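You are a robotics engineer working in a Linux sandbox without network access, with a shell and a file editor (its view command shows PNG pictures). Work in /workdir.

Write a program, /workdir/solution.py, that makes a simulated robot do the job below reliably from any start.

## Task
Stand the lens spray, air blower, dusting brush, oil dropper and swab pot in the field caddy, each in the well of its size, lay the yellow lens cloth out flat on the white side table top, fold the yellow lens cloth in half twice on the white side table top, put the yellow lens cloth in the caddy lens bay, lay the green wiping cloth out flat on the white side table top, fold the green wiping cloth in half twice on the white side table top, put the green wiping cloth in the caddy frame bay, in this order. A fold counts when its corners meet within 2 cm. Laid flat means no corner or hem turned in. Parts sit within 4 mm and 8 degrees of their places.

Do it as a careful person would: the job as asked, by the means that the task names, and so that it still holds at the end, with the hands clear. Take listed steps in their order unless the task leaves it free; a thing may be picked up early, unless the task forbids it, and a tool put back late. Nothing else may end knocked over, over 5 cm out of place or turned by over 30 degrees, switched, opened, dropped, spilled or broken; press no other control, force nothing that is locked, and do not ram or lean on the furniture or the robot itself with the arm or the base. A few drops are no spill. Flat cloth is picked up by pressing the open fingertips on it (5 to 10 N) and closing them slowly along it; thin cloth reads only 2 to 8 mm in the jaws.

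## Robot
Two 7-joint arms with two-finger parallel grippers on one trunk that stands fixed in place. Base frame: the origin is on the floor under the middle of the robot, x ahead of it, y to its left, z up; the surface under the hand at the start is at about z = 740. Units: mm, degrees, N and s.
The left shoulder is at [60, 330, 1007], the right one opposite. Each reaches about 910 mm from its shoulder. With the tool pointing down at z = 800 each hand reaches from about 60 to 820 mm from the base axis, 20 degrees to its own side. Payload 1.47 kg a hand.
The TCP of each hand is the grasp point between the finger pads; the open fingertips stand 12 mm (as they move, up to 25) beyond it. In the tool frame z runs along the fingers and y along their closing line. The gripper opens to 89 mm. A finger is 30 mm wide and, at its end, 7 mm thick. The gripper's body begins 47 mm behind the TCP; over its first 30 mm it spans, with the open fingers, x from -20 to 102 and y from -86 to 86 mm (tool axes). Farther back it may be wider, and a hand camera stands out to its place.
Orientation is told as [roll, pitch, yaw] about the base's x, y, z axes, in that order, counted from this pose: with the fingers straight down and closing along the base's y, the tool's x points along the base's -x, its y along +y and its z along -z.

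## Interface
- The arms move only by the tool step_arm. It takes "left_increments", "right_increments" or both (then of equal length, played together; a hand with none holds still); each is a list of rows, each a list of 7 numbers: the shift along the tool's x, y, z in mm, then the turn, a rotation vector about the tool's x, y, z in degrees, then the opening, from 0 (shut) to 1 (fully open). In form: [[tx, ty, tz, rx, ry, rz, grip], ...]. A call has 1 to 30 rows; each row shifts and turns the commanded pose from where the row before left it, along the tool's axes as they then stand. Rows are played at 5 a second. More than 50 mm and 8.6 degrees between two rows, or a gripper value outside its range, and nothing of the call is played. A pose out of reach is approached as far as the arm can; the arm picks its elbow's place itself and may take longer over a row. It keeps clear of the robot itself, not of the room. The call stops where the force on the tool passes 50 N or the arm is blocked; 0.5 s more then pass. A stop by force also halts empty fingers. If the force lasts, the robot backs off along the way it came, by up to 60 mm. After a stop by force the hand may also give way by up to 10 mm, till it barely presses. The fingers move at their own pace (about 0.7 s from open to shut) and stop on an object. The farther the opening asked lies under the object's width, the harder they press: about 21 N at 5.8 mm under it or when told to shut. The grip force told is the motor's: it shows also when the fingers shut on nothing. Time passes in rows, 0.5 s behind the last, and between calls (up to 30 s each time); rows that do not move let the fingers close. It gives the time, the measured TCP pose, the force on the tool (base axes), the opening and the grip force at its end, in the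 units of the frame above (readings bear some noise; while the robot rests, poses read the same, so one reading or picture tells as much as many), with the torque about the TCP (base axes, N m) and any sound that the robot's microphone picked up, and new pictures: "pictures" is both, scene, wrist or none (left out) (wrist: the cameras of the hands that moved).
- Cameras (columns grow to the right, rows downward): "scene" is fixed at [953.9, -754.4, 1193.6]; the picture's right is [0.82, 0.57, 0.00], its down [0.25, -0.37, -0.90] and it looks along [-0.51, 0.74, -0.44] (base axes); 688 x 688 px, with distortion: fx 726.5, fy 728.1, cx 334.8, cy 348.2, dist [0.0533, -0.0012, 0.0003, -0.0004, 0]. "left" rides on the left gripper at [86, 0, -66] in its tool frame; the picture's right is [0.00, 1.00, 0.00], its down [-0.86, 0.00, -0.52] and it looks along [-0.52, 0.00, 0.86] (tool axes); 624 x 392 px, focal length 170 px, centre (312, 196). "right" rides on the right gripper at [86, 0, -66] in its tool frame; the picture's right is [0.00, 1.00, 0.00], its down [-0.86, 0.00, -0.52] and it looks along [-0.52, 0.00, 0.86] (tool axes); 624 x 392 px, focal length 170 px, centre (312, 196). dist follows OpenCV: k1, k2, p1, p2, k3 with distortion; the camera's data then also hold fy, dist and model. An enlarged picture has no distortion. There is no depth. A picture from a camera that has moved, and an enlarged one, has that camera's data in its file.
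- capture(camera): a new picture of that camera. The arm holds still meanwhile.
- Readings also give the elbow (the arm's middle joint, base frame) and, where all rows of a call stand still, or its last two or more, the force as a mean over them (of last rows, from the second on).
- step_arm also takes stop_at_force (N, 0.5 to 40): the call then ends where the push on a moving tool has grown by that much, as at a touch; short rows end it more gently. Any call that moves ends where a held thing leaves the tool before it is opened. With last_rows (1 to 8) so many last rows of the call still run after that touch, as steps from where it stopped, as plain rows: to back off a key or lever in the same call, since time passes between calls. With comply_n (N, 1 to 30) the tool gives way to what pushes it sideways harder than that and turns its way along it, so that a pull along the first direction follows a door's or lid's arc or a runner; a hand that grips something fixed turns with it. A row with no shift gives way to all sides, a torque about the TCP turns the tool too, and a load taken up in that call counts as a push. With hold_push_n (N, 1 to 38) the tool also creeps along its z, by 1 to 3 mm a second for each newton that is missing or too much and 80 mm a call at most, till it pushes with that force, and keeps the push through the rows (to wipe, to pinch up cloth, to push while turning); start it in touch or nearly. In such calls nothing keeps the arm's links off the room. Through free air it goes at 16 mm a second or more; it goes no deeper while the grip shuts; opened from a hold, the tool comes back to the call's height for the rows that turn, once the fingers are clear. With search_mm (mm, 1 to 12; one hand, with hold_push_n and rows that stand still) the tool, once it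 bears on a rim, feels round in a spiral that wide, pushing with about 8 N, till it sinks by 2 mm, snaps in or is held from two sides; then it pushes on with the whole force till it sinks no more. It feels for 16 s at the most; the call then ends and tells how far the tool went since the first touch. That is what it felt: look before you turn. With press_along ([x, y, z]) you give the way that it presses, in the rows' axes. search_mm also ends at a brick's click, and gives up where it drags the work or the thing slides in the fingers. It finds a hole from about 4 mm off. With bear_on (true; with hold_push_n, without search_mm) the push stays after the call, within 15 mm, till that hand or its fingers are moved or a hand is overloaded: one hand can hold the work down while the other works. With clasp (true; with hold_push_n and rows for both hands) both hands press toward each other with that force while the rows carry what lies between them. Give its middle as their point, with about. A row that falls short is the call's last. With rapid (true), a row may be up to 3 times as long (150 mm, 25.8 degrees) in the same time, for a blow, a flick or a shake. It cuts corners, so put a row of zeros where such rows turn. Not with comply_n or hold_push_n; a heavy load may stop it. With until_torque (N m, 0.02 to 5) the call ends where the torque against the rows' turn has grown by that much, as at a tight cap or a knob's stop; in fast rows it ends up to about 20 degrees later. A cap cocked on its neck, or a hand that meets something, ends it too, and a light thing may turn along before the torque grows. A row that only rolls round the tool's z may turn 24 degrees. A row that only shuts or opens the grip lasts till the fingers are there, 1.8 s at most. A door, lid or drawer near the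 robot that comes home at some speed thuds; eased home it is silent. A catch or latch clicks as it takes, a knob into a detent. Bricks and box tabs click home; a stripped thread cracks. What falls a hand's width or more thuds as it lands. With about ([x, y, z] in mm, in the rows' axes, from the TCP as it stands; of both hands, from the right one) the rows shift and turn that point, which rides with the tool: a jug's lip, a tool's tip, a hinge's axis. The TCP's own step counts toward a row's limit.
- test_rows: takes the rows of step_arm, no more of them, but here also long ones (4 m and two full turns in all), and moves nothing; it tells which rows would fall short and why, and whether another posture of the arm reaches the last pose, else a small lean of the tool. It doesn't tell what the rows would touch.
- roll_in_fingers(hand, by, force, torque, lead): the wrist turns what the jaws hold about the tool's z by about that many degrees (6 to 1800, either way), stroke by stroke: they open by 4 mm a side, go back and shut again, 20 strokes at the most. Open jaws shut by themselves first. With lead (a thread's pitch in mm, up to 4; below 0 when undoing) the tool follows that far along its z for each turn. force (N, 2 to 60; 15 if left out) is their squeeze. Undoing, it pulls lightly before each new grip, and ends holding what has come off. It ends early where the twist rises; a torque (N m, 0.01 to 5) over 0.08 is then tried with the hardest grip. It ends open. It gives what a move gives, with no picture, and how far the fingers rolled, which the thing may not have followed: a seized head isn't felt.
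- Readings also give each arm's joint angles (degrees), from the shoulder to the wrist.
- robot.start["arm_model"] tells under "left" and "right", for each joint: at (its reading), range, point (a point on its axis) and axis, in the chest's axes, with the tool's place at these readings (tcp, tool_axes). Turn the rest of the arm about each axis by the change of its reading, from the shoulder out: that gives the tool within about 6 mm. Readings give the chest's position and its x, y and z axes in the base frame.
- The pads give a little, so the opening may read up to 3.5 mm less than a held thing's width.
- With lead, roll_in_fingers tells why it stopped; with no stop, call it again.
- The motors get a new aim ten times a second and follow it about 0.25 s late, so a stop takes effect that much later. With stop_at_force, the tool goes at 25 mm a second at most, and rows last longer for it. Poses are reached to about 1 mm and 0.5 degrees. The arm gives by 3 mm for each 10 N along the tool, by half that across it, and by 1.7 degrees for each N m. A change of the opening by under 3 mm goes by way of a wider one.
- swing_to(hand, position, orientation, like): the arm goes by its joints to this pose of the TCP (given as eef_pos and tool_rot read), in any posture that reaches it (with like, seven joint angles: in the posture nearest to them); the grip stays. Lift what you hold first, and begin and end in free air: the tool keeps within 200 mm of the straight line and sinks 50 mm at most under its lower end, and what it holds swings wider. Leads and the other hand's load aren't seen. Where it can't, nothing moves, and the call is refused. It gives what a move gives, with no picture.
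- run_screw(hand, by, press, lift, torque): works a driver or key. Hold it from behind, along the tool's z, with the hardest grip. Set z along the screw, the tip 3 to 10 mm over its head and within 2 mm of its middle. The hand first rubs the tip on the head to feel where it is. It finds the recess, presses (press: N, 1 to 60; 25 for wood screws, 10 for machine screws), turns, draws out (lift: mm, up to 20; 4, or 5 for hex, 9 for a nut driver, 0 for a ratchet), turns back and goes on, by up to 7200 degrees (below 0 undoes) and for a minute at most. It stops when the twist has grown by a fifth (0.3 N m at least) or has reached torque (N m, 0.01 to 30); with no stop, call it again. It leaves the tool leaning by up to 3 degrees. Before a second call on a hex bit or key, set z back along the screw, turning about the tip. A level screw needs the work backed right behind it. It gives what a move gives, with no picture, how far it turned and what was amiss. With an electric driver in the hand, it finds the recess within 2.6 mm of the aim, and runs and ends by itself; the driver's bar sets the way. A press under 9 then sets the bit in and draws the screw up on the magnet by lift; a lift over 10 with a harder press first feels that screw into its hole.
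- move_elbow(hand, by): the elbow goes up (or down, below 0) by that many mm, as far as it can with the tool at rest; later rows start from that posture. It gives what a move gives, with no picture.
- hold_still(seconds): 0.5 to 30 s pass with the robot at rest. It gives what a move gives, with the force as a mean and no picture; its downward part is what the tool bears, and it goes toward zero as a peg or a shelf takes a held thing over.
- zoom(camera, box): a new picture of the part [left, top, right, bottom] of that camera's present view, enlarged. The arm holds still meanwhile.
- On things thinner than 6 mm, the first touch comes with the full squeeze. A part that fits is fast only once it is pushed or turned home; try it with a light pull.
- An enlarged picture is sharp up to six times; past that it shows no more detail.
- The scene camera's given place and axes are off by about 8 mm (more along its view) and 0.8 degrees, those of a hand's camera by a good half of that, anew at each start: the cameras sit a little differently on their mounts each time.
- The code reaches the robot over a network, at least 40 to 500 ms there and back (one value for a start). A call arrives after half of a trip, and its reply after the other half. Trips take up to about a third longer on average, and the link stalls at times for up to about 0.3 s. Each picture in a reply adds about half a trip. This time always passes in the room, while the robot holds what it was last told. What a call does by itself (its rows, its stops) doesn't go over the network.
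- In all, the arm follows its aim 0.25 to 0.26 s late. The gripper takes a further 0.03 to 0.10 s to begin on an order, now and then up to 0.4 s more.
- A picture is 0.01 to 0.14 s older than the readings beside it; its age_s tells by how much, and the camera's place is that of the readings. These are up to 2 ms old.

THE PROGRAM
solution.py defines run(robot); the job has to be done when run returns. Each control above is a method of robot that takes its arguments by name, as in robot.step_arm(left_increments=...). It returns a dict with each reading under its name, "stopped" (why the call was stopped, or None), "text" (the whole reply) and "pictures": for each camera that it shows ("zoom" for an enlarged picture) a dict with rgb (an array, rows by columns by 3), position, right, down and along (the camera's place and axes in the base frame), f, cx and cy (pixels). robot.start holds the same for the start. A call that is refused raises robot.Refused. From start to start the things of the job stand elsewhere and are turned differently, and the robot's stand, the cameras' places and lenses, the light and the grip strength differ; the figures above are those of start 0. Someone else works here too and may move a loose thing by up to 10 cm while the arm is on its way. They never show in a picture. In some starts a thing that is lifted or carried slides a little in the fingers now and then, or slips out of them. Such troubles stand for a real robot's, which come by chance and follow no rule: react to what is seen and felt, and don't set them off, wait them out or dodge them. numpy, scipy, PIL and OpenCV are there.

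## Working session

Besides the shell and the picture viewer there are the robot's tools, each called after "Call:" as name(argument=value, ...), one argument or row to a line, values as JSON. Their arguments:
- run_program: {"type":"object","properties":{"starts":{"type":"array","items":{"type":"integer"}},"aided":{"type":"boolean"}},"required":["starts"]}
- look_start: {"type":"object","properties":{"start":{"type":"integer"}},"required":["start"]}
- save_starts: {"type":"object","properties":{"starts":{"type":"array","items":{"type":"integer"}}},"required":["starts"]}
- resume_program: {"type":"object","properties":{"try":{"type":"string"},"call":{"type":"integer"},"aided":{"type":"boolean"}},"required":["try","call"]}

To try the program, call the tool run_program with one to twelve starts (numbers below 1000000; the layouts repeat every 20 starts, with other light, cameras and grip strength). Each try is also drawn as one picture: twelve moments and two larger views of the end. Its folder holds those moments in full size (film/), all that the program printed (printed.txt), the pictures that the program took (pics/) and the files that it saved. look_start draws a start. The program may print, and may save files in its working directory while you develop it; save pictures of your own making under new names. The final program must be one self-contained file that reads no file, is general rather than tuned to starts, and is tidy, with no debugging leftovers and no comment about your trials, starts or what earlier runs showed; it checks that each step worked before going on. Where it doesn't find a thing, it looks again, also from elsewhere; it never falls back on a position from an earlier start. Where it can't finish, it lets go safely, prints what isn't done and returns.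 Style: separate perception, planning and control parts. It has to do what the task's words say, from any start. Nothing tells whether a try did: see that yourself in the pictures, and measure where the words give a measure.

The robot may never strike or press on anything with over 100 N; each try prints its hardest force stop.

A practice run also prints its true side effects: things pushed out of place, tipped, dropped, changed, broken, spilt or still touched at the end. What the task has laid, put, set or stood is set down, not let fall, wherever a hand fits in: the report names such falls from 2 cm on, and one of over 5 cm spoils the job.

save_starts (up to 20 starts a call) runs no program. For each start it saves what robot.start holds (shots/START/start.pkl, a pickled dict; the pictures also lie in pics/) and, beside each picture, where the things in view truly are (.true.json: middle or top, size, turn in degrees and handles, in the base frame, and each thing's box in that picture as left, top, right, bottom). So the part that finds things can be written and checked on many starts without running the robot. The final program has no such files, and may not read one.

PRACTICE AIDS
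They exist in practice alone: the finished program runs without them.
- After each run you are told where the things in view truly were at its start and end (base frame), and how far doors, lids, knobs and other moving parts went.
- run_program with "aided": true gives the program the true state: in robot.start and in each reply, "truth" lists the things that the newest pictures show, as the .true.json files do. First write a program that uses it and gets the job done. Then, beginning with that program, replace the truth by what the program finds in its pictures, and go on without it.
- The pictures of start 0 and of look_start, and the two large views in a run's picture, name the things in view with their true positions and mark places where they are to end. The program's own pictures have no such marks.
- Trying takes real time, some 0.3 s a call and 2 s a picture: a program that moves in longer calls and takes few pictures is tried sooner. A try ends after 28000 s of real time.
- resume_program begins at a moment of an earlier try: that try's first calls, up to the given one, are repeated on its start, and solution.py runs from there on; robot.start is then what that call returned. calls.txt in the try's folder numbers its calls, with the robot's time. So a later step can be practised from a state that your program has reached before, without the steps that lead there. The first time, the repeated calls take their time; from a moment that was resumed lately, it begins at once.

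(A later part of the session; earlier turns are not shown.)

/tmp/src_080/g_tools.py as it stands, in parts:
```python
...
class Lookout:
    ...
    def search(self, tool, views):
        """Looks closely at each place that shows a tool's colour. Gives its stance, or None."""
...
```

Call:
run_program(
  starts=[200,201,204,205,206,208,210,212,214,215,217,219],
  aided=true,
)

```text
start 200: the program ran to its end; ended at 841 s after 335 calls; force stops 0; side effects: lens cloth is still touched; picture: runs/081_start200/film.png
truly, at the start (base frame, mm): dusting brush middle [456.0, 71.0, 785.0], turned 96.0 degrees; lens spray middle [407.0, -5.0, 790.0], turned -105.0 degrees; oil dropper middle [397.0, 150.0, 772.0], turned -116.0 degrees; air blower middle [592.0, 2.0, 799.0], turned -49.0 degrees; swab pot middle [536.0, 107.0, 780.0], turned -38.0 degrees; yellow lens cloth middle [467.0, 313.0, 755.0], its own corners [[390.0, 346.0, 741.0], [441.0, 320.0, 741.0], [547.0, 216.0, 741.0], [405.0, 313.0, 760.0]], 27% lying open; white side table top top [610.0, 98.0, 740.0], turned -90.0 degrees; caddy lens bay top [444.0, -177.0, 744.0], turned -90.0 degrees; green wiping cloth middle [615.0, 322.0, 757.0], its own corners [[648.0, 371.0, 741.0], [671.0, 303.0, 742.0], [655.0, 305.0, 780.0], [521.0, 347.0, 741.0]], 26% lying open; caddy frame bay top [609.0, -177.0, 744.0], turned -90.0 degrees; field caddy middle [588.0, -177.0, 757.0], turned -90.0 degrees; stub aerial middle [545.0, -349.0, 795.0], turned -90.0 degrees; green key cap middle [383.0, -365.0, 775.0], turned -90.0 degrees; stub aerial middle [545.0, -393.0, 795.0], turned -90.0 degrees; round cell middle [433.0, -415.0, 781.0], turned -90.0 degrees; round cell middle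 [485.0, -415.0, 781.0], turned -90.0 degrees
truly, at the end (base frame, mm): dusting brush middle [716.0, -117.0, 789.0], turned 61.0 degrees; lens spray middle [716.0, -176.0, 793.0], turned -135.0 degrees; oil dropper middle [716.0, -238.0, 776.0], turned -163.0 degrees; air blower middle [781.0, -133.0, 803.0], turned -66.0 degrees; swab pot middle [781.0, -220.0, 784.0], turned -85.0 degrees; yellow lens cloth middle [438.0, 73.0, 747.0], its own corners [[450.0, -32.0, 741.0], [323.0, 146.0, 741.0], [330.0, 48.0, 741.0], [437.0, 29.0, 742.0]], 39% lying open; white side table top top [610.0, 98.0, 740.0], turned -90.0 degrees; caddy lens bay top [444.0, -177.0, 744.0], turned -90.0 degrees; green wiping cloth middle [630.0, -159.0, 764.0], its own corners [[672.0, -236.0, 756.0], [594.0, -75.0, 776.0], [638.0, -58.0, 744.0], [669.0, -241.0, 753.0]], 26% lying open; caddy frame bay top [609.0, -177.0, 744.0], turned -90.0 degrees; field caddy middle [588.0, -177.0, 757.0], turned -90.0 degrees; stub aerial middle [545.0, -349.0, 795.0], turned -90.0 degrees; stub aerial middle [545.0, -393.0, 795.0], turned -90.0 degrees; green key cap middle [383.0, -365.0, 775.0], turned -90.0 degrees; round cell middle [485.0, -415.0, 781.0], turned -90.0 degrees; bench scale middle [695.0, -385.0, 769.0], turned -90.0 degrees
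truly, parts that move: bench scale tare button slides from 0 (shut) to 2 (open) mm: -0 at the start, -0 to -0 on the way, -0 at the end; servo tester switch turns from -22 (shut) to 22 (open) degrees: -22 at the start, -22 to -22 on the way, -22 at the end

start 201: the program ran to its end; ended at 1120 s after 477 calls; force stops 0; side effects: none; picture: runs/081_start201/film.png
truly, at the start (base frame, mm): dusting brush middle [451.0, 97.0, 785.0], turned 59.0 degrees; lens spray middle [601.0, 63.0, 790.0], turned 105.0 degrees; oil dropper middle [577.0, 140.0, 772.0], turned -123.0 degrees; air blower middle [456.0, 20.0, 799.0], turned -97.0 degrees; swab pot middle [531.0, 72.0, 780.0], turned 120.0 degrees; yellow lens cloth middle [517.0, 313.0, 755.0], its own corners [[440.0, 347.0, 741.0], [491.0, 320.0, 741.0], [597.0, 216.0, 741.0], [455.0, 314.0, 760.0]], 27% lying open; white side table top top [660.0, 99.0, 740.0], turned -90.0 degrees; caddy lens bay top [494.0, -177.0, 744.0], turned -90.0 degrees; green wiping cloth middle [664.0, 323.0, 757.0], its own corners [[698.0, 371.0, 741.0], [721.0, 303.0, 742.0], [705.0, 306.0, 780.0], [571.0, 348.0, 741.0]], 26% lying open; caddy frame bay top [659.0, -177.0, 744.0], turned -90.0 degrees; field caddy middle [638.0, -177.0, 757.0], turned -90.0 degrees; green key cap middle [433.0, -365.0, 775.0], turned -90.0 degrees; stub aerial middle [595.0, -349.0, 795.0], turned -90.0 degrees; round cell middle [483.0, -415.0, 781.0], turned -90.0 degrees; red key cap middle [433.0, -415.0, 775.0], turned -90.0 degrees; stub aerial middle [595.0, -393.0, 795.0], turned -90.0 degrees
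truly, at the end (base frame, mm): dusting brush middle [765.0, -117.0, 789.0], turned 2.0 degrees; lens spray middle [767.0, -177.0, 793.0], turned 121.0 degrees; oil dropper middle [765.0, -237.0, 776.0], turned -173.0 degrees; air blower middle [829.0, -134.0, 803.0], turned -124.0 degrees; swab pot middle [830.0, -220.0, 784.0], turned 72.0 degrees; yellow lens cloth middle [529.0, 89.0, 745.0], its own corners [[471.0, 20.0, 748.0], [450.0, 54.0, 741.0], [442.0, 90.0, 745.0], [474.0, 30.0, 742.0]], 29% lying open; white side table top top [660.0, 99.0, 740.0], turned -90.0 degrees; caddy lens bay top [494.0, -177.0, 744.0], turned -90.0 degrees; green wiping cloth middle [640.0, -168.0, 752.0], its own corners [[680.0, -240.0, 750.0], [683.0, -207.0, 748.0], [704.0, -222.0, 745.0], [707.0, -232.0, 752.0]], 27% lying open; caddy frame bay top [659.0, -177.0, 744.0], turned -90.0 degrees; green key cap middle [433.0, -365.0, 775.0], turned -90.0 degrees; red key cap middle [433.0, -415.0, 775.0], turned -90.0 degrees; round cell middle [483.0, -415.0, 781.0], turned -90.0 degrees; menu knob middle [433.0, -467.0, 778.0], turned -90.0 degrees; round cell middle [535.0, -415.0, 781.0], turned -90.0 degrees; cell holder middle [515.0, -415.0, 771.0], turned -90.0 degrees
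truly, parts that move: bench scale tare button slides from 0 (shut) to 2 (open) mm: -0 at the start, -0 to -0 on the way, -0 at the end; servo tester switch turns from -22 (shut) to 22 (open) degrees: -22 at the start, -22 to -22 on the way, -22 at the end

start 204: the program ran to its end; ended at 898 s after 452 calls; force stops 0; side effects: none; picture: runs/081_start204/film.png
truly, at the start (base frame, mm): dusting brush middle [413.0, 228.0, 785.0], turned 14.0 degrees; lens spray middle [291.0, 83.0, 790.0], turned -129.0 degrees; oil dropper middle [365.0, 228.0, 772.0], turned 165.0 degrees; air blower middle [426.0, 86.0, 799.0], turned -48.0 degrees; swab pot middle [584.0, 158.0, 780.0], turned 41.0 degrees; yellow lens cloth middle [418.0, 413.0, 755.0], its own corners [[340.0, 447.0, 741.0], [391.0, 420.0, 741.0], [497.0, 316.0, 741.0], [355.0, 413.0, 760.0]], 27% lying open; white side table top top [560.0, 198.0, 740.0], turned -90.0 degrees; caddy lens bay top [394.0, -77.0, 744.0], turned -90.0 degrees; green wiping cloth middle [565.0, 422.0, 757.0], its own corners [[598.0, 471.0, 741.0], [621.0, 403.0, 742.0], [605.0, 405.0, 780.0], [471.0, 447.0, 741.0]], 26% lying open; caddy frame bay top [559.0, -77.0, 744.0], turned -90.0 degrees; field caddy middle [538.0, -77.0, 757.0], turned -90.0 degrees; stub aerial middle [495.0, -249.0, 795.0], turned -90.0 degrees; stub aerial middle [495.0, -293.0, 795.0], turned -90.0 degrees; green key cap middle [333.0, -265.0, 775.0], turned -90.0 degrees; round cell middle [435.0, -315.0, 781.0], turned -90.0 degrees; round cell middle [383.0, -315.0, 781.0], turned -90.0 degrees
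truly, at the end (base frame, mm): dusting brush middle [666.0, -16.0, 789.0], turned 0.0 degrees; lens spray middle [665.0, -76.0, 793.0], turned 179.0 degrees; oil dropper middle [666.0, -137.0, 776.0], turned 122.0 degrees; air blower middle [729.0, -34.0, 803.0], turned -83.0 degrees; swab pot middle [731.0, -120.0, 784.0], turned -9.0 degrees; yellow lens cloth middle [414.0, -47.0, 764.0], its own corners [[414.0, 41.0, 759.0], [454.0, -95.0, 747.0], [474.0, -129.0, 764.0], [489.0, 30.0, 758.0]], 32% lying open; white side table top top [560.0, 198.0, 740.0], turned -90.0 degrees; caddy lens bay top [394.0, -77.0, 744.0], turned -90.0 degrees; green wiping cloth middle [541.0, -61.0, 753.0], its own corners [[606.0, -64.0, 745.0], [636.0, -90.0, 745.0], [635.0, -126.0, 745.0], [547.0, -106.0, 745.0]], 29% lying open; caddy frame bay top [559.0, -77.0, 744.0], turned -90.0 degrees; green key cap middle [333.0, -265.0, 775.0], turned -90.0 degrees; stub aerial middle [495.0, -249.0, 795.0], turned -90.0 degrees; red key cap middle [333.0, -315.0, 775.0], turned -90.0 degrees; round cell middle [383.0, -315.0, 781.0], turned -90.0 degrees; field caddy middle [538.0, -77.0, 757.0], turned -90.0 degrees; round cell middle [435.0, -315.0, 781.0], turned -90.0 degrees
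truly, parts that move: bench scale tare button slides from 0 (shut) to 2 (open) mm: -0 at the start, -0 to -0 on the way, -0 at the end; servo tester switch turns from -22 (shut) to 22 (open) degrees: -22 at the start, -22 to -22 on the way, -22 at the end

start 205: the program ran to its end; ended at 1044 s after 471 calls; force stops 0; side effects: none; picture: runs/081_start205/film.png
truly, at the start (base frame, mm): dusting brush middle [407.0, 149.0, 785.0], turned 146.0 degrees; lens spray middle [452.0, 12.0, 790.0], turned 65.0 degrees; oil dropper middle [306.0, -47.0, 772.0], turned -72.0 degrees; air blower middle [540.0, 40.0, 799.0], turned -49.0 degrees; swab pot middle [361.0, 44.0, 780.0], turned 62.0 degrees; yellow lens cloth middle [417.0, 313.0, 755.0], its own corners [[340.0, 347.0, 741.0], [391.0, 320.0, 741.0], [497.0, 216.0, 741.0], [355.0, 313.0, 760.0]], 27% lying open; white side table top top [560.0, 98.0, 740.0], turned -90.0 degrees; caddy lens bay top [394.0, -177.0, 744.0], turned -90.0 degrees; green wiping cloth middle [565.0, 322.0, 757.0], its own corners [[598.0, 371.0, 741.0], [621.0, 303.0, 742.0], [605.0, 305.0, 780.0], [471.0, 347.0, 741.0]], 26% lying open; caddy frame bay top [559.0, -177.0, 744.0], turned -90.0 degrees; field caddy middle [538.0, -177.0, 757.0], turned -90.0 degrees; stub aerial middle [495.0, -349.0, 795.0], turned -90.0 degrees; stub aerial middle [495.0, -393.0, 795.0], turned -90.0 degrees; green key cap middle [333.0, -365.0, 775.0], turned -90.0 degrees; round cell middle [435.0, -415.0, 781.0], turned -90.0 degrees; round cell middle [383.0, -415.0, 781.0], turned -90.0 degrees
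truly, at the end (base frame, mm): dusting brush middle [665.0, -118.0, 789.0], turned 90.0 degrees; lens spray middle [665.0, -178.0, 793.0], turned 73.0 degrees; oil dropper middle [665.0, -238.0, 776.0], turned -142.0 degrees; air blower middle [730.0, -134.0, 803.0], turned -71.0 degrees; swab pot middle [729.0, -221.0, 784.0], turned 5.0 degrees; yellow lens cloth middle [377.0, -159.0, 749.0], its own corners [[443.0, -216.0, 749.0], [402.0, -196.0, 746.0], [438.0, -214.0, 746.0], [437.0, -221.0, 748.0]], 24% lying open; white side table top top [560.0, 98.0, 740.0], turned -90.0 degrees; caddy lens bay top [394.0, -177.0, 744.0], turned -90.0 degrees; green wiping cloth middle [552.0, -176.0, 750.0], its own corners [[613.0, -218.0, 745.0], [615.0, -247.0, 745.0], [633.0, -239.0, 745.0], [564.0, -218.0, 745.0]], 29% lying open; caddy frame bay top [559.0, -177.0, 744.0], turned -90.0 degrees; green key cap middle [333.0, -365.0, 775.0], turned -90.0 degrees; stub aerial middle [495.0, -349.0, 795.0], turned -90.0 degrees; red key cap middle [333.0, -415.0, 775.0], turned -90.0 degrees; round cell middle [383.0, -415.0, 781.0], turned -90.0 degrees; field caddy middle [538.0, -177.0, 757.0], turned -90.0 degrees; round cell middle [435.0, -415.0, 781.0], turned -90.0 degrees
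truly, parts that move: bench scale tare button slides from 0 (shut) to 2 (open) mm: -0 at the start, -0 to -0 on the way, -0 at the end; servo tester switch turns from -22 (shut) to 22 (open) degrees: -22 at the start, -22 to -22 on the way, -22 at the end

start 206: the program ran to its end; ended at 982 s after 404 calls; force stops 0; side effects: none; picture: runs/081_start206/film.png
truly, at the start (base frame, mm): dusting brush middle [458.0, 131.0, 785.0], turned 6.0 degrees; lens spray middle [373.0, 95.0, 790.0], turned -11.0 degrees; oil dropper middle [407.0, 168.0, 772.0], turned 25.0 degrees; air blower middle [540.0, 118.0, 799.0], turned -167.0 degrees; swab pot middle [463.0, 38.0, 780.0], turned 129.0 degrees; yellow lens cloth middle [417.0, 363.0, 755.0], its own corners [[340.0, 397.0, 741.0], [391.0, 370.0, 741.0], [497.0, 266.0, 741.0], [355.0, 364.0, 760.0]], 27% lying open; white side table top top [560.0, 148.0, 740.0], turned -90.0 degrees; caddy lens bay top [394.0, -127.0, 744.0], turned -90.0 degrees; green wiping cloth middle [564.0, 373.0, 757.0], its own corners [[598.0, 421.0, 741.0], [621.0, 353.0, 742.0], [605.0, 356.0, 780.0], [471.0, 398.0, 741.0]], 26% lying open; caddy frame bay top [559.0, -127.0, 744.0], turned -90.0 degrees; field caddy middle [538.0, -127.0, 757.0], turned -90.0 degrees; stub aerial middle [495.0, -299.0, 795.0], turned -90.0 degrees; green key cap middle [333.0, -315.0, 775.0], turned -90.0 degrees; stub aerial middle [495.0, -343.0, 795.0], turned -90.0 degrees; round cell middle [383.0, -365.0, 781.0], turned -90.0 degrees; round cell middle [435.0, -365.0, 781.0], turned -90.0 degrees
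truly, at the end (base frame, mm): dusting brush middle [666.0, -67.0, 789.0], turned -83.0 degrees; lens spray middle [666.0, -126.0, 793.0], turned -51.0 degrees; oil dropper middle [666.0, -187.0, 776.0], turned -16.0 degrees; air blower middle [729.0, -85.0, 803.0], turned -170.0 degrees; swab pot middle [731.0, -170.0, 784.0], turned 80.0 degrees; yellow lens cloth middle [388.0, -106.0, 757.0], its own corners [[434.0, -187.0, 745.0], [442.0, -58.0, 766.0], [460.0, -12.0, 750.0], [411.0, -118.0, 746.0]], 31% lying open; white side table top top [560.0, 148.0, 740.0], turned -90.0 degrees; caddy lens bay top [394.0, -127.0, 744.0], turned -90.0 degrees; green wiping cloth middle [567.0, -80.0, 764.0], its own corners [[624.0, -165.0, 745.0], [600.0, -153.0, 745.0], [614.0, -9.0, 741.0], [628.0, -28.0, 750.0]], 30% lying open; caddy frame bay top [559.0, -127.0, 744.0], turned -90.0 degrees; green key cap middle [333.0, -315.0, 775.0], turned -90.0 degrees; stub aerial middle [495.0, -299.0, 795.0], turned -90.0 degrees; red key cap middle [333.0, -365.0, 775.0], turned -90.0 degrees; field caddy middle [538.0, -127.0, 757.0], turned -90.0 degrees; round cell middle [383.0, -365.0, 781.0], turned -90.0 degrees; round cell middle [435.0, -365.0, 781.0], turned -90.0 degrees
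truly, parts that move: bench scale tare button slides from 0 (shut) to 2 (open) mm: -0 at the start, -0 to -0 on the way, -0 at the end; servo tester switch turns from -22 (shut) to 22 (open) degrees: -22 at the start, -22 to -22 on the way, -22 at the end

start 208: the program ran to its end; ended at 776 s after 361 calls; force stops 0; side effects: lens cloth is still touched; frame cloth is still touched; picture: runs/081_start208/film.png
truly, at the start (base frame, mm): dusting brush middle [279.0, -21.0, 785.0], turned -9.0 degrees; lens spray middle [399.0, 25.0, 790.0], turned -123.0 degrees; oil dropper middle [564.0, 3.0, 772.0], turned 16.0 degrees; air blower middle [466.0, -20.0, 799.0], turned 77.0 degrees; swab pot middle [322.0, 143.0, 780.0], turned 116.0 degrees; yellow lens cloth middle [367.0, 313.0, 755.0], its own corners [[290.0, 347.0, 741.0], [341.0, 320.0, 741.0], [447.0, 216.0, 741.0], [305.0, 314.0, 760.0]], 27% lying open; white side table top top [510.0, 99.0, 740.0], turned -90.0 degrees; caddy lens bay top [344.0, -177.0, 744.0], turned -90.0 degrees; green wiping cloth middle [514.0, 323.0, 757.0], its own corners [[548.0, 371.0, 741.0], [571.0, 303.0, 742.0], [555.0, 306.0, 780.0], [421.0, 348.0, 741.0]], 26% lying open; caddy frame bay top [509.0, -177.0, 744.0], turned -90.0 degrees; field caddy middle [488.0, -177.0, 757.0], turned -90.0 degrees; stub aerial middle [445.0, -349.0, 795.0], turned -90.0 degrees; stub aerial middle [445.0, -393.0, 795.0], turned -90.0 degrees; green key cap middle [283.0, -365.0, 775.0], turned -90.0 degrees
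truly, at the end (base frame, mm): dusting brush middle [616.0, -117.0, 789.0], turned -37.0 degrees; lens spray middle [617.0, -178.0, 793.0], turned -152.0 degrees; oil dropper middle [617.0, -238.0, 776.0], turned -8.0 degrees; air blower middle [681.0, -135.0, 803.0], turned 58.0 degrees; swab pot middle [681.0, -221.0, 784.0], turned 50.0 degrees; yellow lens cloth middle [408.0, 75.0, 746.0], its own corners [[327.0, 39.0, 741.0], [353.0, 12.0, 743.0], [355.0, 10.0, 743.0], [328.0, 47.0, 742.0]], 27% lying open; white side table top top [510.0, 99.0, 740.0], turned -90.0 degrees; caddy lens bay top [344.0, -177.0, 744.0], turned -90.0 degrees; green wiping cloth middle [484.0, 149.0, 750.0], its own corners [[510.0, 91.0, 742.0], [430.0, 231.0, 741.0], [368.0, 138.0, 775.0], [494.0, 77.0, 741.0]], 28% lying open; caddy frame bay top [509.0, -177.0, 744.0], turned -90.0 degrees; field caddy middle [488.0, -177.0, 757.0], turned -90.0 degrees; stub aerial middle [445.0, -349.0, 795.0], turned -90.0 degrees; stub aerial middle [445.0, -393.0, 795.0], turned -90.0 degrees; bench scale middle [595.0, -385.0, 769.0], turned -90.0 degrees; green key cap middle [283.0, -365.0, 775.0], turned -90.0 degrees
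truly, parts that move: bench scale tare button slides from 0 (shut) to 2 (open) mm: -0 at the start, -0 to -0 on the way, -0 at the end; servo tester switch turns from -22 (shut) to 22 (open) degrees: -22 at the start, -22 to -22 on the way, -22 at the end

start 210: the program ran to its end; ended at 866 s after 386 calls; force stops 0; side effects: lens cloth is still touched; picture: runs/081_start210/film.png
truly, at the start (base frame, mm): dusting brush middle [457.0, 147.0, 785.0], turned 90.0 degrees; lens spray middle [321.0, 61.0, 790.0], turned 78.0 degrees; oil dropper middle [476.0, 104.0, 772.0], turned 117.0 degrees; air blower middle [485.0, 39.0, 799.0], turned 68.0 degrees; swab pot middle [537.0, 178.0, 780.0], turned -178.0 degrees; yellow lens cloth middle [368.0, 363.0, 755.0], its own corners [[290.0, 397.0, 741.0], [341.0, 370.0, 741.0], [447.0, 266.0, 741.0], [305.0, 363.0, 760.0]], 27% lying open; white side table top top [510.0, 148.0, 740.0], turned -90.0 degrees; caddy lens bay top [344.0, -127.0, 744.0], turned -90.0 degrees; green wiping cloth middle [515.0, 372.0, 757.0], its own corners [[548.0, 421.0, 741.0], [571.0, 353.0, 742.0], [555.0, 355.0, 780.0], [421.0, 397.0, 741.0]], 26% lying open; caddy frame bay top [509.0, -127.0, 744.0], turned -90.0 degrees; field caddy middle [488.0, -127.0, 757.0], turned -90.0 degrees; stub aerial middle [445.0, -299.0, 795.0], turned -90.0 degrees; stub aerial middle [445.0, -343.0, 795.0], turned -90.0 degrees; bench scale middle [595.0, -335.0, 769.0], turned -90.0 degrees; green key cap middle [283.0, -315.0, 775.0], turned -90.0 degrees; round cell middle [385.0, -365.0, 781.0], turned -90.0 degrees
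truly, at the end (base frame, mm): dusting brush middle [616.0, -67.0, 789.0], turned 104.0 degrees; lens spray middle [616.0, -127.0, 793.0], turned 38.0 degrees; oil dropper middle [615.0, -187.0, 776.0], turned 86.0 degrees; air blower middle [679.0, -84.0, 803.0], turned 44.0 degrees; swab pot middle [680.0, -169.0, 784.0], turned 130.0 degrees; yellow lens cloth middle [427.0, 133.0, 744.0], its own corners [[369.0, 67.0, 741.0], [373.0, 69.0, 740.0], [390.0, 68.0, 751.0], [373.0, 79.0, 749.0]], 22% lying open; white side table top top [510.0, 148.0, 740.0], turned -90.0 degrees; caddy lens bay top [344.0, -127.0, 744.0], turned -90.0 degrees; green wiping cloth middle [499.0, -112.0, 756.0], its own corners [[520.0, -29.0, 779.0], [569.0, -30.0, 775.0], [568.0, -121.0, 745.0], [541.0, -131.0, 745.0]], 29% lying open; caddy frame bay top [509.0, -127.0, 744.0], turned -90.0 degrees; field caddy middle [488.0, -127.0, 757.0], turned -90.0 degrees; stub aerial middle [445.0, -299.0, 795.0], turned -90.0 degrees; stub aerial middle [445.0, -343.0, 795.0], turned -90.0 degrees
truly, parts that move: bench scale tare button slides from 0 (shut) to 2 (open) mm: -0 at the start, -0 to -0 on the way, -0 at the end; servo tester switch turns from -22 (shut) to 22 (open) degrees: -22 at the start, -22 to -22 on the way, -22 at the end

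start 212: the program ran to its end; ended at 922 s after 427 calls; force stops 0; side effects: none; picture: runs/081_start212/film.png
truly, at the start (base frame, mm): dusting brush middle [408.0, 126.0, 785.0], turned 91.0 degrees; lens spray middle [570.0, 47.0, 790.0], turned 129.0 degrees; oil dropper middle [364.0, 80.0, 772.0], turned 70.0 degrees; air blower middle [384.0, -5.0, 799.0], turned -133.0 degrees; swab pot middle [551.0, 191.0, 780.0], turned 13.0 degrees; yellow lens cloth middle [417.0, 313.0, 755.0], its own corners [[340.0, 347.0, 741.0], [391.0, 320.0, 741.0], [497.0, 216.0, 741.0], [355.0, 314.0, 760.0]], 27% lying open; white side table top top [560.0, 99.0, 740.0], turned -90.0 degrees; caddy lens bay top [394.0, -177.0, 744.0], turned -90.0 degrees; green wiping cloth middle [564.0, 323.0, 757.0], its own corners [[598.0, 371.0, 741.0], [621.0, 303.0, 742.0], [605.0, 306.0, 780.0], [471.0, 348.0, 741.0]], 26% lying open; caddy frame bay top [559.0, -177.0, 744.0], turned -90.0 degrees; field caddy middle [538.0, -177.0, 757.0], turned -90.0 degrees; stub aerial middle [495.0, -349.0, 795.0], turned -90.0 degrees; stub aerial middle [495.0, -393.0, 795.0], turned -90.0 degrees; green key cap middle [333.0, -365.0, 775.0], turned -90.0 degrees; round cell middle [435.0, -415.0, 781.0], turned -90.0 degrees; round cell middle [383.0, -415.0, 781.0], turned -90.0 degrees
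truly, at the end (base frame, mm): dusting brush middle [666.0, -117.0, 789.0], turned 29.0 degrees; lens spray middle [666.0, -177.0, 793.0], turned 107.0 degrees; oil dropper middle [665.0, -237.0, 776.0], turned 25.0 degrees; air blower middle [730.0, -134.0, 803.0], turned -162.0 degrees; swab pot middle [730.0, -219.0, 784.0], turned -40.0 degrees; yellow lens cloth middle [415.0, -143.0, 762.0], its own corners [[468.0, -54.0, 758.0], [476.0, -75.0, 770.0], [470.0, -216.0, 749.0], [459.0, -189.0, 745.0]], 30% lying open; white side table top top [560.0, 99.0, 740.0], turned -90.0 degrees; caddy lens bay top [394.0, -177.0, 744.0], turned -90.0 degrees; green wiping cloth middle [554.0, -171.0, 753.0], its own corners [[636.0, -233.0, 745.0], [566.0, -227.0, 745.0], [582.0, -219.0, 748.0], [621.0, -237.0, 745.0]], 27% lying open; caddy frame bay top [559.0, -177.0, 744.0], turned -90.0 degrees; green key cap middle [333.0, -365.0, 775.0], turned -90.0 degrees; stub aerial middle [495.0, -349.0, 795.0], turned -90.0 degrees; red key cap middle [333.0, -415.0, 775.0], turned -90.0 degrees; round cell middle [383.0, -415.0, 781.0], turned -90.0 degrees; field caddy middle [538.0, -177.0, 757.0], turned -90.0 degrees; round cell middle [435.0, -415.0, 781.0], turned -90.0 degrees
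truly, parts that move: bench scale tare button slides from 0 (shut) to 2 (open) mm: -0 at the start, -0 to -0 on the way, -0 at the end; servo tester switch turns from -22 (shut) to 22 (open) degrees: -22 at the start, -22 to -22 on the way, -22 at the end

start 214: the program ran to its end; ended at 1121 s after 511 calls; force stops 0; side effects: none; picture: runs/081_start214/film.png
truly, at the start (base frame, mm): dusting brush middle [413.0, 277.0, 785.0], turned -132.0 degrees; lens spray middle [608.0, 50.0, 790.0], turned -17.0 degrees; oil dropper middle [474.0, 15.0, 772.0], turned -139.0 degrees; air blower middle [550.0, 159.0, 799.0], turned -164.0 degrees; swab pot middle [492.0, 81.0, 780.0], turned 159.0 degrees; yellow lens cloth middle [468.0, 363.0, 755.0], its own corners [[390.0, 396.0, 741.0], [441.0, 370.0, 741.0], [547.0, 266.0, 741.0], [405.0, 363.0, 760.0]], 27% lying open; white side table top top [610.0, 148.0, 740.0], turned -90.0 degrees; caddy lens bay top [444.0, -127.0, 744.0], turned -90.0 degrees; green wiping cloth middle [615.0, 372.0, 757.0], its own corners [[648.0, 421.0, 741.0], [671.0, 353.0, 742.0], [655.0, 355.0, 780.0], [521.0, 397.0, 741.0]], 26% lying open; caddy frame bay top [609.0, -127.0, 744.0], turned -90.0 degrees; green key cap middle [383.0, -315.0, 775.0], turned -90.0 degrees; field caddy middle [588.0, -127.0, 757.0], turned -90.0 degrees; stub aerial middle [545.0, -299.0, 795.0], turned -90.0 degrees; round cell middle [433.0, -365.0, 781.0], turned -90.0 degrees; red key cap middle [383.0, -365.0, 775.0], turned -90.0 degrees; stub aerial middle [545.0, -343.0, 795.0], turned -90.0 degrees
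truly, at the end (base frame, mm): dusting brush middle [718.0, -99.0, 789.0], turned 170.0 degrees; lens spray middle [718.0, -159.0, 793.0], turned -38.0 degrees; oil dropper middle [718.0, -218.0, 776.0], turned 180.0 degrees; air blower middle [782.0, -116.0, 803.0], turned 168.0 degrees; swab pot middle [783.0, -202.0, 784.0], turned 13.0 degrees; yellow lens cloth middle [418.0, -157.0, 755.0], its own corners [[461.0, -212.0, 745.0], [466.0, -205.0, 746.0], [491.0, -215.0, 750.0], [470.0, -198.0, 746.0]], 22% lying open; white side table top top [610.0, 148.0, 740.0], turned -90.0 degrees; caddy lens bay top [446.0, -159.0, 744.0], turned -90.0 degrees; green wiping cloth middle [593.0, -146.0, 752.0], its own corners [[657.0, -161.0, 745.0], [677.0, -183.0, 746.0], [660.0, -220.0, 745.0], [606.0, -209.0, 745.0]], 27% lying open; caddy frame bay top [611.0, -159.0, 744.0], turned -90.0 degrees; green key cap middle [383.0, -315.0, 775.0], turned -90.0 degrees; red key cap middle [383.0, -365.0, 775.0], turned -90.0 degrees; stub aerial middle [545.0, -299.0, 795.0], turned -90.0 degrees; round cell middle [433.0, -365.0, 781.0], turned -90.0 degrees; round cell middle [485.0, -365.0, 781.0], turned -90.0 degrees; cell holder middle [465.0, -365.0, 771.0], turned -90.0 degrees
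truly, parts that move: bench scale tare button slides from 0 (shut) to 2 (open) mm: -0 at the start, -0 to -0 on the way, -0 at the end; servo tester switch turns from -22 (shut) to 22 (open) degrees: -22 at the start, -22 to -22 on the way, -22 at the end

start 215: the program ran to its end; ended at 589 s after 275 calls; force stops 0; side effects: frame cloth is still touched; picture: runs/081_start215/film.png
truly, at the start (base frame, mm): dusting brush middle [611.0, 57.0, 785.0], turned -136.0 degrees; lens spray middle [406.0, 125.0, 790.0], turned 36.0 degrees; oil dropper middle [377.0, 57.0, 772.0], turned 60.0 degrees; air blower middle [231.0, 172.0, 799.0], turned 30.0 degrees; swab pot middle [484.0, 82.0, 780.0], turned 10.0 degrees; yellow lens cloth middle [367.0, 363.0, 755.0], its own corners [[290.0, 397.0, 741.0], [341.0, 370.0, 741.0], [447.0, 266.0, 741.0], [305.0, 364.0, 760.0]], 27% lying open; white side table top top [510.0, 148.0, 740.0], turned -90.0 degrees; caddy lens bay top [344.0, -127.0, 744.0], turned -90.0 degrees; green wiping cloth middle [514.0, 373.0, 757.0], its own corners [[548.0, 421.0, 741.0], [571.0, 353.0, 742.0], [555.0, 356.0, 780.0], [421.0, 398.0, 741.0]], 26% lying open; caddy frame bay top [509.0, -127.0, 744.0], turned -90.0 degrees; field caddy middle [488.0, -127.0, 757.0], turned -90.0 degrees; stub aerial middle [445.0, -299.0, 795.0], turned -90.0 degrees; stub aerial middle [445.0, -343.0, 795.0], turned -90.0 degrees; green key cap middle [283.0, -315.0, 775.0], turned -90.0 degrees; bench scale middle [595.0, -335.0, 769.0], turned -90.0 degrees; round cell middle [385.0, -365.0, 781.0], turned -90.0 degrees
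truly, at the end (base frame, mm): dusting brush middle [617.0, -67.0, 789.0], turned -179.0 degrees; lens spray middle [617.0, -127.0, 793.0], turned 8.0 degrees; oil dropper middle [615.0, -187.0, 776.0], turned 24.0 degrees; air blower middle [679.0, -85.0, 803.0], turned -25.0 degrees; swab pot middle [681.0, -170.0, 784.0], turned -45.0 degrees; yellow lens cloth middle [377.0, 364.0, 752.0], its own corners [[290.0, 397.0, 741.0], [341.0, 370.0, 741.0], [488.0, 288.0, 741.0], [310.0, 350.0, 756.0]], 29% lying open; white side table top top [510.0, 148.0, 740.0], turned -90.0 degrees; caddy lens bay top [344.0, -127.0, 744.0], turned -90.0 degrees; green wiping cloth middle [411.0, 141.0, 744.0], its own corners [[333.0, 89.0, 743.0], [333.0, 88.0, 741.0], [362.0, 87.0, 744.0], [342.0, 114.0, 749.0]], 27% lying open; caddy frame bay top [509.0, -127.0, 744.0], turned -90.0 degrees; field caddy middle [488.0, -127.0, 757.0], turned -90.0 degrees; stub aerial middle [445.0, -299.0, 795.0], turned -90.0 degrees; stub aerial middle [445.0, -343.0, 795.0], turned -90.0 degrees; bench scale middle [595.0, -335.0, 769.0], turned -90.0 degrees; green key cap middle [283.0, -315.0, 775.0], turned -90.0 degrees
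truly, parts that move: bench scale tare button slides from 0 (shut) to 2 (open) mm: -0 at the start, -0 to -0 on the way, -0 at the end; servo tester switch turns from -22 (shut) to 22 (open) degrees: -22 at the start, -22 to -22 on the way, -22 at the end

start 217: the program ran to its end; ended at 748 s after 361 calls; force stops 0; side effects: none; picture: runs/081_start217/film.png
truly, at the start (base frame, mm): dusting brush middle [391.0, -10.0, 785.0], turned -131.0 degrees; lens spray middle [332.0, 68.0, 790.0], turned 63.0 degrees; oil dropper middle [339.0, 236.0, 772.0], turned 26.0 degrees; air blower middle [472.0, 95.0, 799.0], turned 36.0 degrees; swab pot middle [595.0, 44.0, 780.0], turned -32.0 degrees; yellow lens cloth middle [417.0, 313.0, 755.0], its own corners [[340.0, 347.0, 741.0], [391.0, 320.0, 741.0], [497.0, 216.0, 741.0], [355.0, 313.0, 760.0]], 27% lying open; white side table top top [560.0, 98.0, 740.0], turned -90.0 degrees; caddy lens bay top [394.0, -177.0, 744.0], turned -90.0 degrees; green wiping cloth middle [565.0, 322.0, 757.0], its own corners [[598.0, 371.0, 741.0], [621.0, 303.0, 742.0], [605.0, 305.0, 780.0], [471.0, 347.0, 741.0]], 26% lying open; caddy frame bay top [559.0, -177.0, 744.0], turned -90.0 degrees; field caddy middle [538.0, -177.0, 757.0], turned -90.0 degrees; stub aerial middle [495.0, -349.0, 795.0], turned -90.0 degrees; stub aerial middle [495.0, -393.0, 795.0], turned -90.0 degrees; green key cap middle [333.0, -365.0, 775.0], turned -90.0 degrees; round cell middle [435.0, -415.0, 781.0], turned -90.0 degrees; round cell middle [383.0, -415.0, 781.0], turned -90.0 degrees
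truly, at the end (base frame, mm): dusting brush middle [666.0, -118.0, 789.0], turned -180.0 degrees; lens spray middle [666.0, -178.0, 793.0], turned 28.0 degrees; oil dropper middle [665.0, -237.0, 776.0], turned -29.0 degrees; air blower middle [730.0, -134.0, 803.0], turned 6.0 degrees; swab pot middle [730.0, -221.0, 784.0], turned -73.0 degrees; yellow lens cloth middle [530.0, -166.0, 765.0], its own corners [[516.0, -155.0, 755.0], [515.0, -162.0, 754.0], [564.0, -103.0, 785.0], [628.0, -116.0, 745.0]], 24% lying open; white side table top top [560.0, 98.0, 740.0], turned -90.0 degrees; caddy lens bay top [394.0, -177.0, 744.0], turned -90.0 degrees; green wiping cloth middle [533.0, -175.0, 751.0], its own corners [[625.0, -221.0, 750.0], [600.0, -231.0, 745.0], [577.0, -230.0, 746.0], [583.0, -223.0, 746.0]], 26% lying open; caddy frame bay top [559.0, -177.0, 744.0], turned -90.0 degrees; field caddy middle [538.0, -177.0, 757.0], turned -90.0 degrees; bench scale middle [645.0, -385.0, 769.0], turned -90.0 degrees; stub aerial middle [495.0, -349.0, 795.0], turned -90.0 degrees; stub aerial middle [495.0, -393.0, 795.0], turned -90.0 degrees; bench scale tare button middle [566.0, -434.0, 779.0], slid to -0.0 (shut 0.0, open 2.0); stub aerial middle [495.0, -437.0, 795.0], turned -90.0 degrees
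truly, parts that move: bench scale tare button slides from 0 (shut) to 2 (open) mm: -0 at the start, -0 to -0 on the way, -0 at the end; servo tester switch turns from -22 (shut) to 22 (open) degrees: -22 at the start, -22 to -22 on the way, -22 at the end

start 219: the program ran to its end; ended at 1358 s after 564 calls; force stops 0; side effects: none; picture: runs/081_start219/film.png
truly, at the start (base frame, mm): dusting brush middle [365.0, 9.0, 785.0], turned 39.0 degrees; lens spray middle [497.0, 109.0, 790.0], turned -77.0 degrees; oil dropper middle [421.0, 169.0, 772.0], turned 180.0 degrees; air blower middle [445.0, -36.0, 799.0], turned 107.0 degrees; swab pot middle [569.0, 25.0, 780.0], turned -37.0 degrees; yellow lens cloth middle [417.0, 313.0, 755.0], its own corners [[340.0, 347.0, 741.0], [391.0, 320.0, 741.0], [497.0, 216.0, 741.0], [355.0, 313.0, 760.0]], 27% lying open; white side table top top [560.0, 98.0, 740.0], turned -90.0 degrees; caddy lens bay top [394.0, -177.0, 744.0], turned -90.0 degrees; green wiping cloth middle [565.0, 322.0, 757.0], its own corners [[598.0, 371.0, 741.0], [621.0, 303.0, 742.0], [605.0, 305.0, 780.0], [471.0, 347.0, 741.0]], 26% lying open; caddy frame bay top [559.0, -177.0, 744.0], turned -90.0 degrees; field caddy middle [538.0, -177.0, 757.0], turned -90.0 degrees; stub aerial middle [495.0, -349.0, 795.0], turned -90.0 degrees; stub aerial middle [495.0, -393.0, 795.0], turned -90.0 degrees; green key cap middle [333.0, -365.0, 775.0], turned -90.0 degrees; round cell middle [435.0, -415.0, 781.0], turned -90.0 degrees; round cell middle [383.0, -415.0, 781.0], turned -90.0 degrees
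truly, at the end (base frame, mm): dusting brush middle [665.0, -117.0, 789.0], turned -7.0 degrees; lens spray middle [666.0, -176.0, 793.0], turned -108.0 degrees; oil dropper middle [665.0, -237.0, 776.0], turned 135.0 degrees; air blower middle [729.0, -134.0, 803.0], turned 61.0 degrees; swab pot middle [729.0, -221.0, 784.0], turned -78.0 degrees; yellow lens cloth middle [390.0, -167.0, 751.0], its own corners [[455.0, -183.0, 745.0], [463.0, -240.0, 745.0], [462.0, -242.0, 746.0], [404.0, -188.0, 746.0]], 29% lying open; white side table top top [560.0, 98.0, 740.0], turned -90.0 degrees; caddy lens bay top [394.0, -177.0, 744.0], turned -90.0 degrees; green wiping cloth middle [552.0, -164.0, 755.0], its own corners [[602.0, -225.0, 745.0], [611.0, -212.0, 745.0], [624.0, -223.0, 745.0], [588.0, -215.0, 745.0]], 25% lying open; caddy frame bay top [559.0, -177.0, 744.0], turned -90.0 degrees; green key cap middle [333.0, -365.0, 775.0], turned -90.0 degrees; stub aerial middle [495.0, -349.0, 795.0], turned -90.0 degrees; red key cap middle [333.0, -415.0, 775.0], turned -90.0 degrees; round cell middle [383.0, -415.0, 781.0], turned -90.0 degrees; field caddy middle [538.0, -177.0, 757.0], turned -90.0 degrees; round cell middle [435.0, -415.0, 781.0], turned -90.0 degrees
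truly, parts that move: bench scale tare button slides from 0 (shut) to 2 (open) mm: -0 at the start, -0 to -0 on the way, -0 at the end; servo tester switch turns from -22 (shut) to 22 (open) degrees: -22 at the start, -22 to -22 on the way, -22 at the end
```

```bash
cd /workdir; cat > /tmp/s1.py <<'E'
import glob,re,sys
for d in sorted(glob.glob(f'/workdir/runs/{sys.argv[1]}*')):
    out=[]; tag=''; col=None
    for l in open(d+'/printed.txt'):
        w=l.split()
        if '  single' in l: tag='s'
        elif '  span' in l: tag='A' if 'away' in l else 'H'
        elif 'not pinched' in l: tag+='x'
        elif 'not reached' in l: tag+='R'
        elif '  smooth' in l: tag+='~'
        elif 'SEEN' in l:
            if w[4]!=col: col=w[4]; out.append('\n   '+col[0])
            sp=re.search(r'(SP|PAIRS) (\d+)',l); g=max(map(float,re.findall(r'\[([-\d.,]+)\]',l)[1].split(',')))
            a=float(w[5])/625; out.append(f"{tag}{a:.0f}"+(f"({sp[2]})" if sp else f"g{g:.0f}" if a>86 else '')); tag=''
        elif 'STEP' in l: out.append('<'+w[4][0].upper()+('+' if w[-1]=='True' else '-')+'@'+w[0][1:]+'>')
        elif ' RG ' in l: out.append('{'+w[4]+(' '+w[5] if w[5]!='tab' else '')+'}')
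        elif 'Error' in l or 'Trouble' in l or 'Blocked' in l or 'Stopped' in l or 'Not done' in l: out.append('!!'+l.strip()[:90])
        elif 'STOP' in l and 'left the tool' not in l: out.append('!'+l.strip()[:60])
        elif 'END' in l: out.append(l.strip())
    print(d.split('/')[-1],' '.join(out))
E
python3 /tmp/s1.py 081
```

```text
081_start200 
   g 26 s61 A75 H93g8 ~~97g7 51(13) <H+@153> 27(39) <Q+@168> 31(17) {T1} 21(57) {T3 bay} 
   y 25 s29 H51 A94g9 ~~~96g10 48(8) <H+@283> 25(21) <Q+@298> 25(33) {S2} 37 {S3} [334 t840 r1869] END
081_start201 
   g 27 s61 A76 H96g15 ~~98g8 51(15) <H+@143> 27(39) <Q+@157> 27(26) {S3} 27(35) {T0} 26(36) {T1} 27(26) {S1} 28(29) {S2} 29(35) {T2 bay} 
   y 26 s44 H52 A73 A87g4 A88g28 H96g6 ~~98g6 52(24) <H+@367> 30(47) <Q-@381> 30(47) s49 x48 A74 A98g4 ~~99g2 52(22) <H+@463> 30(76) <Q-@477> [477 t1119 r2416] END
081_start204 
   g 26 s60 A74 H97g13 ~~~97g12 A94g12 ~~~98g5 51(14) <H+@216> 27(16) <Q+@232> 26(19) {S1} 27(29) {T2} 32(79) {T4} 31 {S3 bay} 
   y 29 s26 A50 H94g7 ~~~95g7 51(16) <H+@402> 25(19) <Q+@419> 36(27) {T1} 36 {S2 bay} [452 t898 r1958] END
081_start205 
   g 26 s57 A75 H96g17 ~~~97g19 A98g22 ~~~98g10 51(15) <H+@205> 26(21) <Q+@221> 26(33) {T0} 26(23) {S2} 26(24) {S1} 26(30) {S3} 27(27) {T4} 31(72) {T1 bay} 
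   y 28 s43 H57 A84 A97g27 ~~98g21 A96g8 ~~R98g6 51(20) <H+@440> 25(23) <Q+@454> 26(46) {S3 bay} [471 t1043 r2314] END
081_start206 
   g 27 s52 A79 A70 A101g7 ~~103g4 53(8) <H+@191> 27(14) <Q+@207> 29(38) {S1} 34(34) {T4 bay} 
   y 27 s45 H43 A86 A92g8 ~~99g5 51(8) <H+@335> 26(14) <Q+@351> 27(24) {T0} 23 {S2} 34 {T2 bay} [404 t980 r2094] END
081_start208 
   g 26 s46 A75 H96g5 ~~97g7 50(5) <H+@164> 26(27) <Q+@180> 26(27) {T1} 27(37) {T0} 33(21) {S1} {T4 EMPTY} 34(20) 
   y 28 s45 H50 A96g7 ~~~98g5 51(9) <H+@324> 25(18) <Q+@340> 27(47) {T0} [360 t776 r1822] END
081_start210 
   g 26 s62 H68 A99g6 ~~98g7 51(10) <H+@168> 26(12) <Q+@184> 28(26) {T0} 36(35) {S2} 33(49) {S3 bay} 
   y 30 s33 H57 A94g11 ~~95g4 50(13) <H+@330> 25(11) <Q+@348> 25(17) {T2} 25(15) {S3} [385 t866 r1925] END
081_start212 
   g 27 s59 A77 A99g6 ~~99g7 52(13) <H+@165> 28(31) <Q+@182> 26(26) {S3} 27(27) {T2} 28(22) {S1} 27(26) {S2} 27(27) {T3} 30(70) {T0 bay} 
   y 28 s46 H39 A50 A95g7 ~~98g4 50(16) <H+@376> 27(25) <Q+@392> 30(86) {T0} 34(29) {S2 bay} [427 t921 r2170] END
081_start214 
   g 26 s51 A97g12 ~~98g4 52(9) <H+@215> 27(24) <Q+@230> 28(31) {S2} 33(54) {T4} 28(76) {S3 bay} 
   y 27 s41 H43 A45 A94g11 ~~97g12 A95g5 ~~97g4 50(18) <H+@411> 29(83) <Q-@426> 29(83) s46 H95g5 ~~97g5 50(17) <H+@478> 25 <Q+@493> 25(30) {T2 bay} [511 t1120 r2253] END
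081_start215 
   g 26 s71 A97g7 ~~34 A68 A98g8 ~~101g5 52(5) <H+@218> 27(29) <Q+@236> 28(22) {S3} 28(34) {S1} [274 t588 r1169] END
081_start217 
   g 26 s59 H72 A99g8 ~~38 A67 A68 H87g17 A86 A97g13 ~~~98g10 51(9) <H+@267> 27(25) <Q+@282> 28(35) {S2} 27(32) {S1} 28(37) {T1} !!raise Trouble(f"the {cloth.name} was not found") !!lib.Trouble: the green wiping cloth was not found [361 t748 r1724] END
081_start219 
   g 27 s47 H60 A96g6 ~~95g9 49(13) <H+@160> 29(55) <Q-@176> 29(55) s44 H94g20 ~~~97g17 A100g5 ~~101g4 53(26) <H+@273> 28(83) <Q-@290> 28(83) s44 A71 H96g18 ~~~96g15 A98g6 ~~99g6 50(20) <H+@398> 26(34) <Q+@414> 28(37) {T0 bay} 
   y 28 s46 H39 A77 A95g11 ~~97g7 50(13) <H+@528> 26(46) <Q+@544> 31(79) {T3 bay} [564 t1356 r3049] END
```

```bash
cd /workdir; cat > /tmp/q3.py <<'E'
import glob,re,sys,json,numpy as np
C=lambda s:np.array(json.loads(re.findall(r'\[\[.*?\]\]',s)[-1]))
f=lambda M:' '.join('%3d,%3d'%tuple(r) for r in M)
for d in sorted(glob.glob(f'/workdir/runs/{sys.argv[1]}*')):
    L=open(d+'/printed.txt').read().split('\n')
    for i,l in enumerate(L):
        if 'STEP quarter' in l:
            seg=L[:i][::-1]; g=lambda k,n=0:[x for x in seg if k in x][n]
            H2=C(g('hangs')); H1=C(g('hangs',1)); Q=C(g('SEEN')); A=C(g('SEEN',1)); B=C(g('SEEN',2))
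            m=B.mean(0); o=np.lexsort((B[:,1]<m[1],B[:,0]>m[0]))  # near-left, near-right, far-left, far-right
            dd=lambda M:np.array([M[o[1]]-M[o[0]],M[o[3]]-M[o[2]]])
            gaps=re.findall(r'\((\d+\.\d)\d ',g('pinched'))
            print(d[-3:],g('SEEN').split()[4][0],'F hang',f(dd(H1)[:,[0,2]]),'land',f(dd(A)[:,:2]),'|Q',','.join(gaps).ljust(9),'hang',f(np.c_[-H2[o,2],H2[o,1]]),' land',f((Q-np.median(Q,0))[o,:2]))
E
python3 /tmp/q3.py 081; grep -c "left the tool" runs/081*/printed.txt | cut -d: -f2 | tr '\n' ' '
```

```text
200 g F hang  -4,  2  -6,  6 land   1, -2 -12,  0 |Q 4.2,3.5   hang 136,-54 125,-59 128,-69 109,-61  land -14, 11  -7,  5   7, -5  19, -8
200 y F hang   6, -1   3,  0 land   7, -2  -1,  2 |Q 3.1,5.6   hang 126,-66 108,-36 131,-49 124,-64  land  -4, -4   4,  7  -4,  4   9,-13
201 g F hang -24, -4   0,  8 land   5,-14  -3,  1 |Q 3.5,4.0   hang 132,-42 124,-48 125,-58 112,-59  land -12, 17  -6, -3   6,  3  12,-13
201 y F hang   1,-24  10,  0 land   7,-23   7,  0 |Q 2.5,8.9   hang 163, -7 119,-68 163,  4 135,-35  land -10, 10  32,-52 -13, 36  10,-10
201 y F hang -13,  6 -11,-11 land -15,  3 -12,-19 |Q 8.0,8.4   hang 145,-29 129,-50 159,  0 126,-48  land -10, 12  10,-22 -18, 48  13,-12
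204 g F hang   3,  5   3,  4 land   7,  3  -2, -4 |Q 4.3,8.0   hang 123,-74 111,-66 129,-66 128,-69  land -11,  1   0,  8   0, -1   4, -5
204 y F hang   9,  1  10, -2 land  15, -6  11, -4 |Q 3.7,3.3   hang 131,-66 109,-73 127,-55 119,-75  land  -9,  1   5, -1  -3, 10   3, -7
205 g F hang   5,  5   2, -1 land  11, -1   0, -3 |Q 4.1,7.2   hang 125,-71 112,-65 130,-63 127,-65  land -15,  2   2,  4  -2, -2   3, -6
205 y F hang  15,  7   3,  1 land  19,  7   2,  0 |Q 3.4,8.1   hang 126,-70 106,-58 129,-62 122,-67  land -10, -1  10, 11  -4,  1   4, -4
206 g F hang   5, -1   6,  1 land   5, -6   6, -3 |Q 4.1,4.5   hang 131,-66 122,-69 127,-60 129,-62  land  -6,  0  -4,  0   4,  1   7, -5
206 y F hang   5,  5  10, -4 land   8,  0   2, -1 |Q 3.0,4.3   hang 132,-64 121,-64 127,-62 130,-63  land  -7,  3  -1,  7   1, -3   3, -5
208 g F hang  -3, -1   0,  5 land  -2, -3  -4,  1 |Q 3.6,4.6   hang 129,-57 127,-61 130,-64 117,-63  land  -1,  2  -5,  1   1, -1  20, -7
208 y F hang -13,  1  -4, -2 land  -8, -3  -7, -5 |Q 6.3,3.0   hang 122,-71 120,-76 142,-60 124,-68  land   2,  0  -2,  0  -9,  3   8, -2
210 g F hang  10,  9   2,  0 land   8,  4  -1, -3 |Q 4.0,3.7   hang 131,-58 109,-63 127,-67 126,-68  land  -7,  2   3,  4  -1, -2   1, -5
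210 y F hang  -1,  0  15, -1 land  -2,  1   7,  3 |Q 2.9,3.0   hang 125,-61 116,-68 113,-62 118,-60  land  -2,  3   2,  1  -2, -1   7, -1
212 g F hang  -8,-13   6, -1 land   3, -3   1, -3 |Q 3.6,4.4   hang 137,-52 123,-65 122,-64 123,-70  land -17,  8  -7,  2   7, -2  10, -8
212 y F hang   2,  3   4,  1 land   6,  3   5,  5 |Q 3.0,3.2   hang 129,-69 118,-61 124,-65 121,-58  land -11,  1  -3,  6   3, -1  12, -7
214 g F hang   2,  3   2,  6 land   7, -5   3,  4 |Q 6.7,7.1   hang 130,-70 112,-74 124,-64 123,-61  land -10,  0  -3,  2   3,  0  13, -6
214 y F hang  -5,  2  -7, -5 land -10, -2 -12,-14 |Q 3.3,8.9   hang 150, -6 139,-41 171, -3 128,-57  land  -6, 21   6,-21 -27, 32  20,-36
214 y F hang  -4,  0  -8, -2 land  -5, -2 -10,-12 |Q 2.6,9.7   hang 129,-60 126,-68 134,-55 112,-34  land   0, -2   0, -7  -2,  2 120, 17
215 g F hang  -2, -1  -4, -1 land   0, -3  -5, -2 |Q 3.3,4.7   hang 127,-54 119,-63 127,-80 112,-77  land  -1,  9   0,  9   0, -9  18,-11
217 g F hang  -1, -7  -9,  0 land  -3, -6  -7, -5 |Q 7.8,4.5   hang 122,-47 122,-54 130,-43 108,-53  land  -1,  3   1, -6 -15,  5   8, -3
219 g F hang  -7, -2  -9,  4 land  -1,-10 -12,  3 |Q 3.2,5.2   hang 150,-35 124,-71 126,-60 107,-50  land -23, 26  -3,-14   3,  0  26,  0
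219 g F hang  -8,  6  -8,-23 land  -2,  0  -6,-25 |Q 3.8,3.6   hang 127,-52 124,-55 146,-23 101,-80  land  -2,  3   2, -3 -16, 33  25,-38
219 g F hang   1,  2   2, -9 land   5,  8   1,-20 |Q 4.0,9.3   hang 130,-54 125,-49 128,-44 123,-63  land  -5, -2  -5,  2   5,  4  17,-23
219 y F hang  12,  2  19, -6 land   7,  9  13,  0 |Q 2.4,3.6   hang 127,-73 118,-49 116,-77 116,-92  land  -6,  6  -4, 29   4, -6   9,-14
0 1 2 1 0 0 1 2 1 0 0 1 
```

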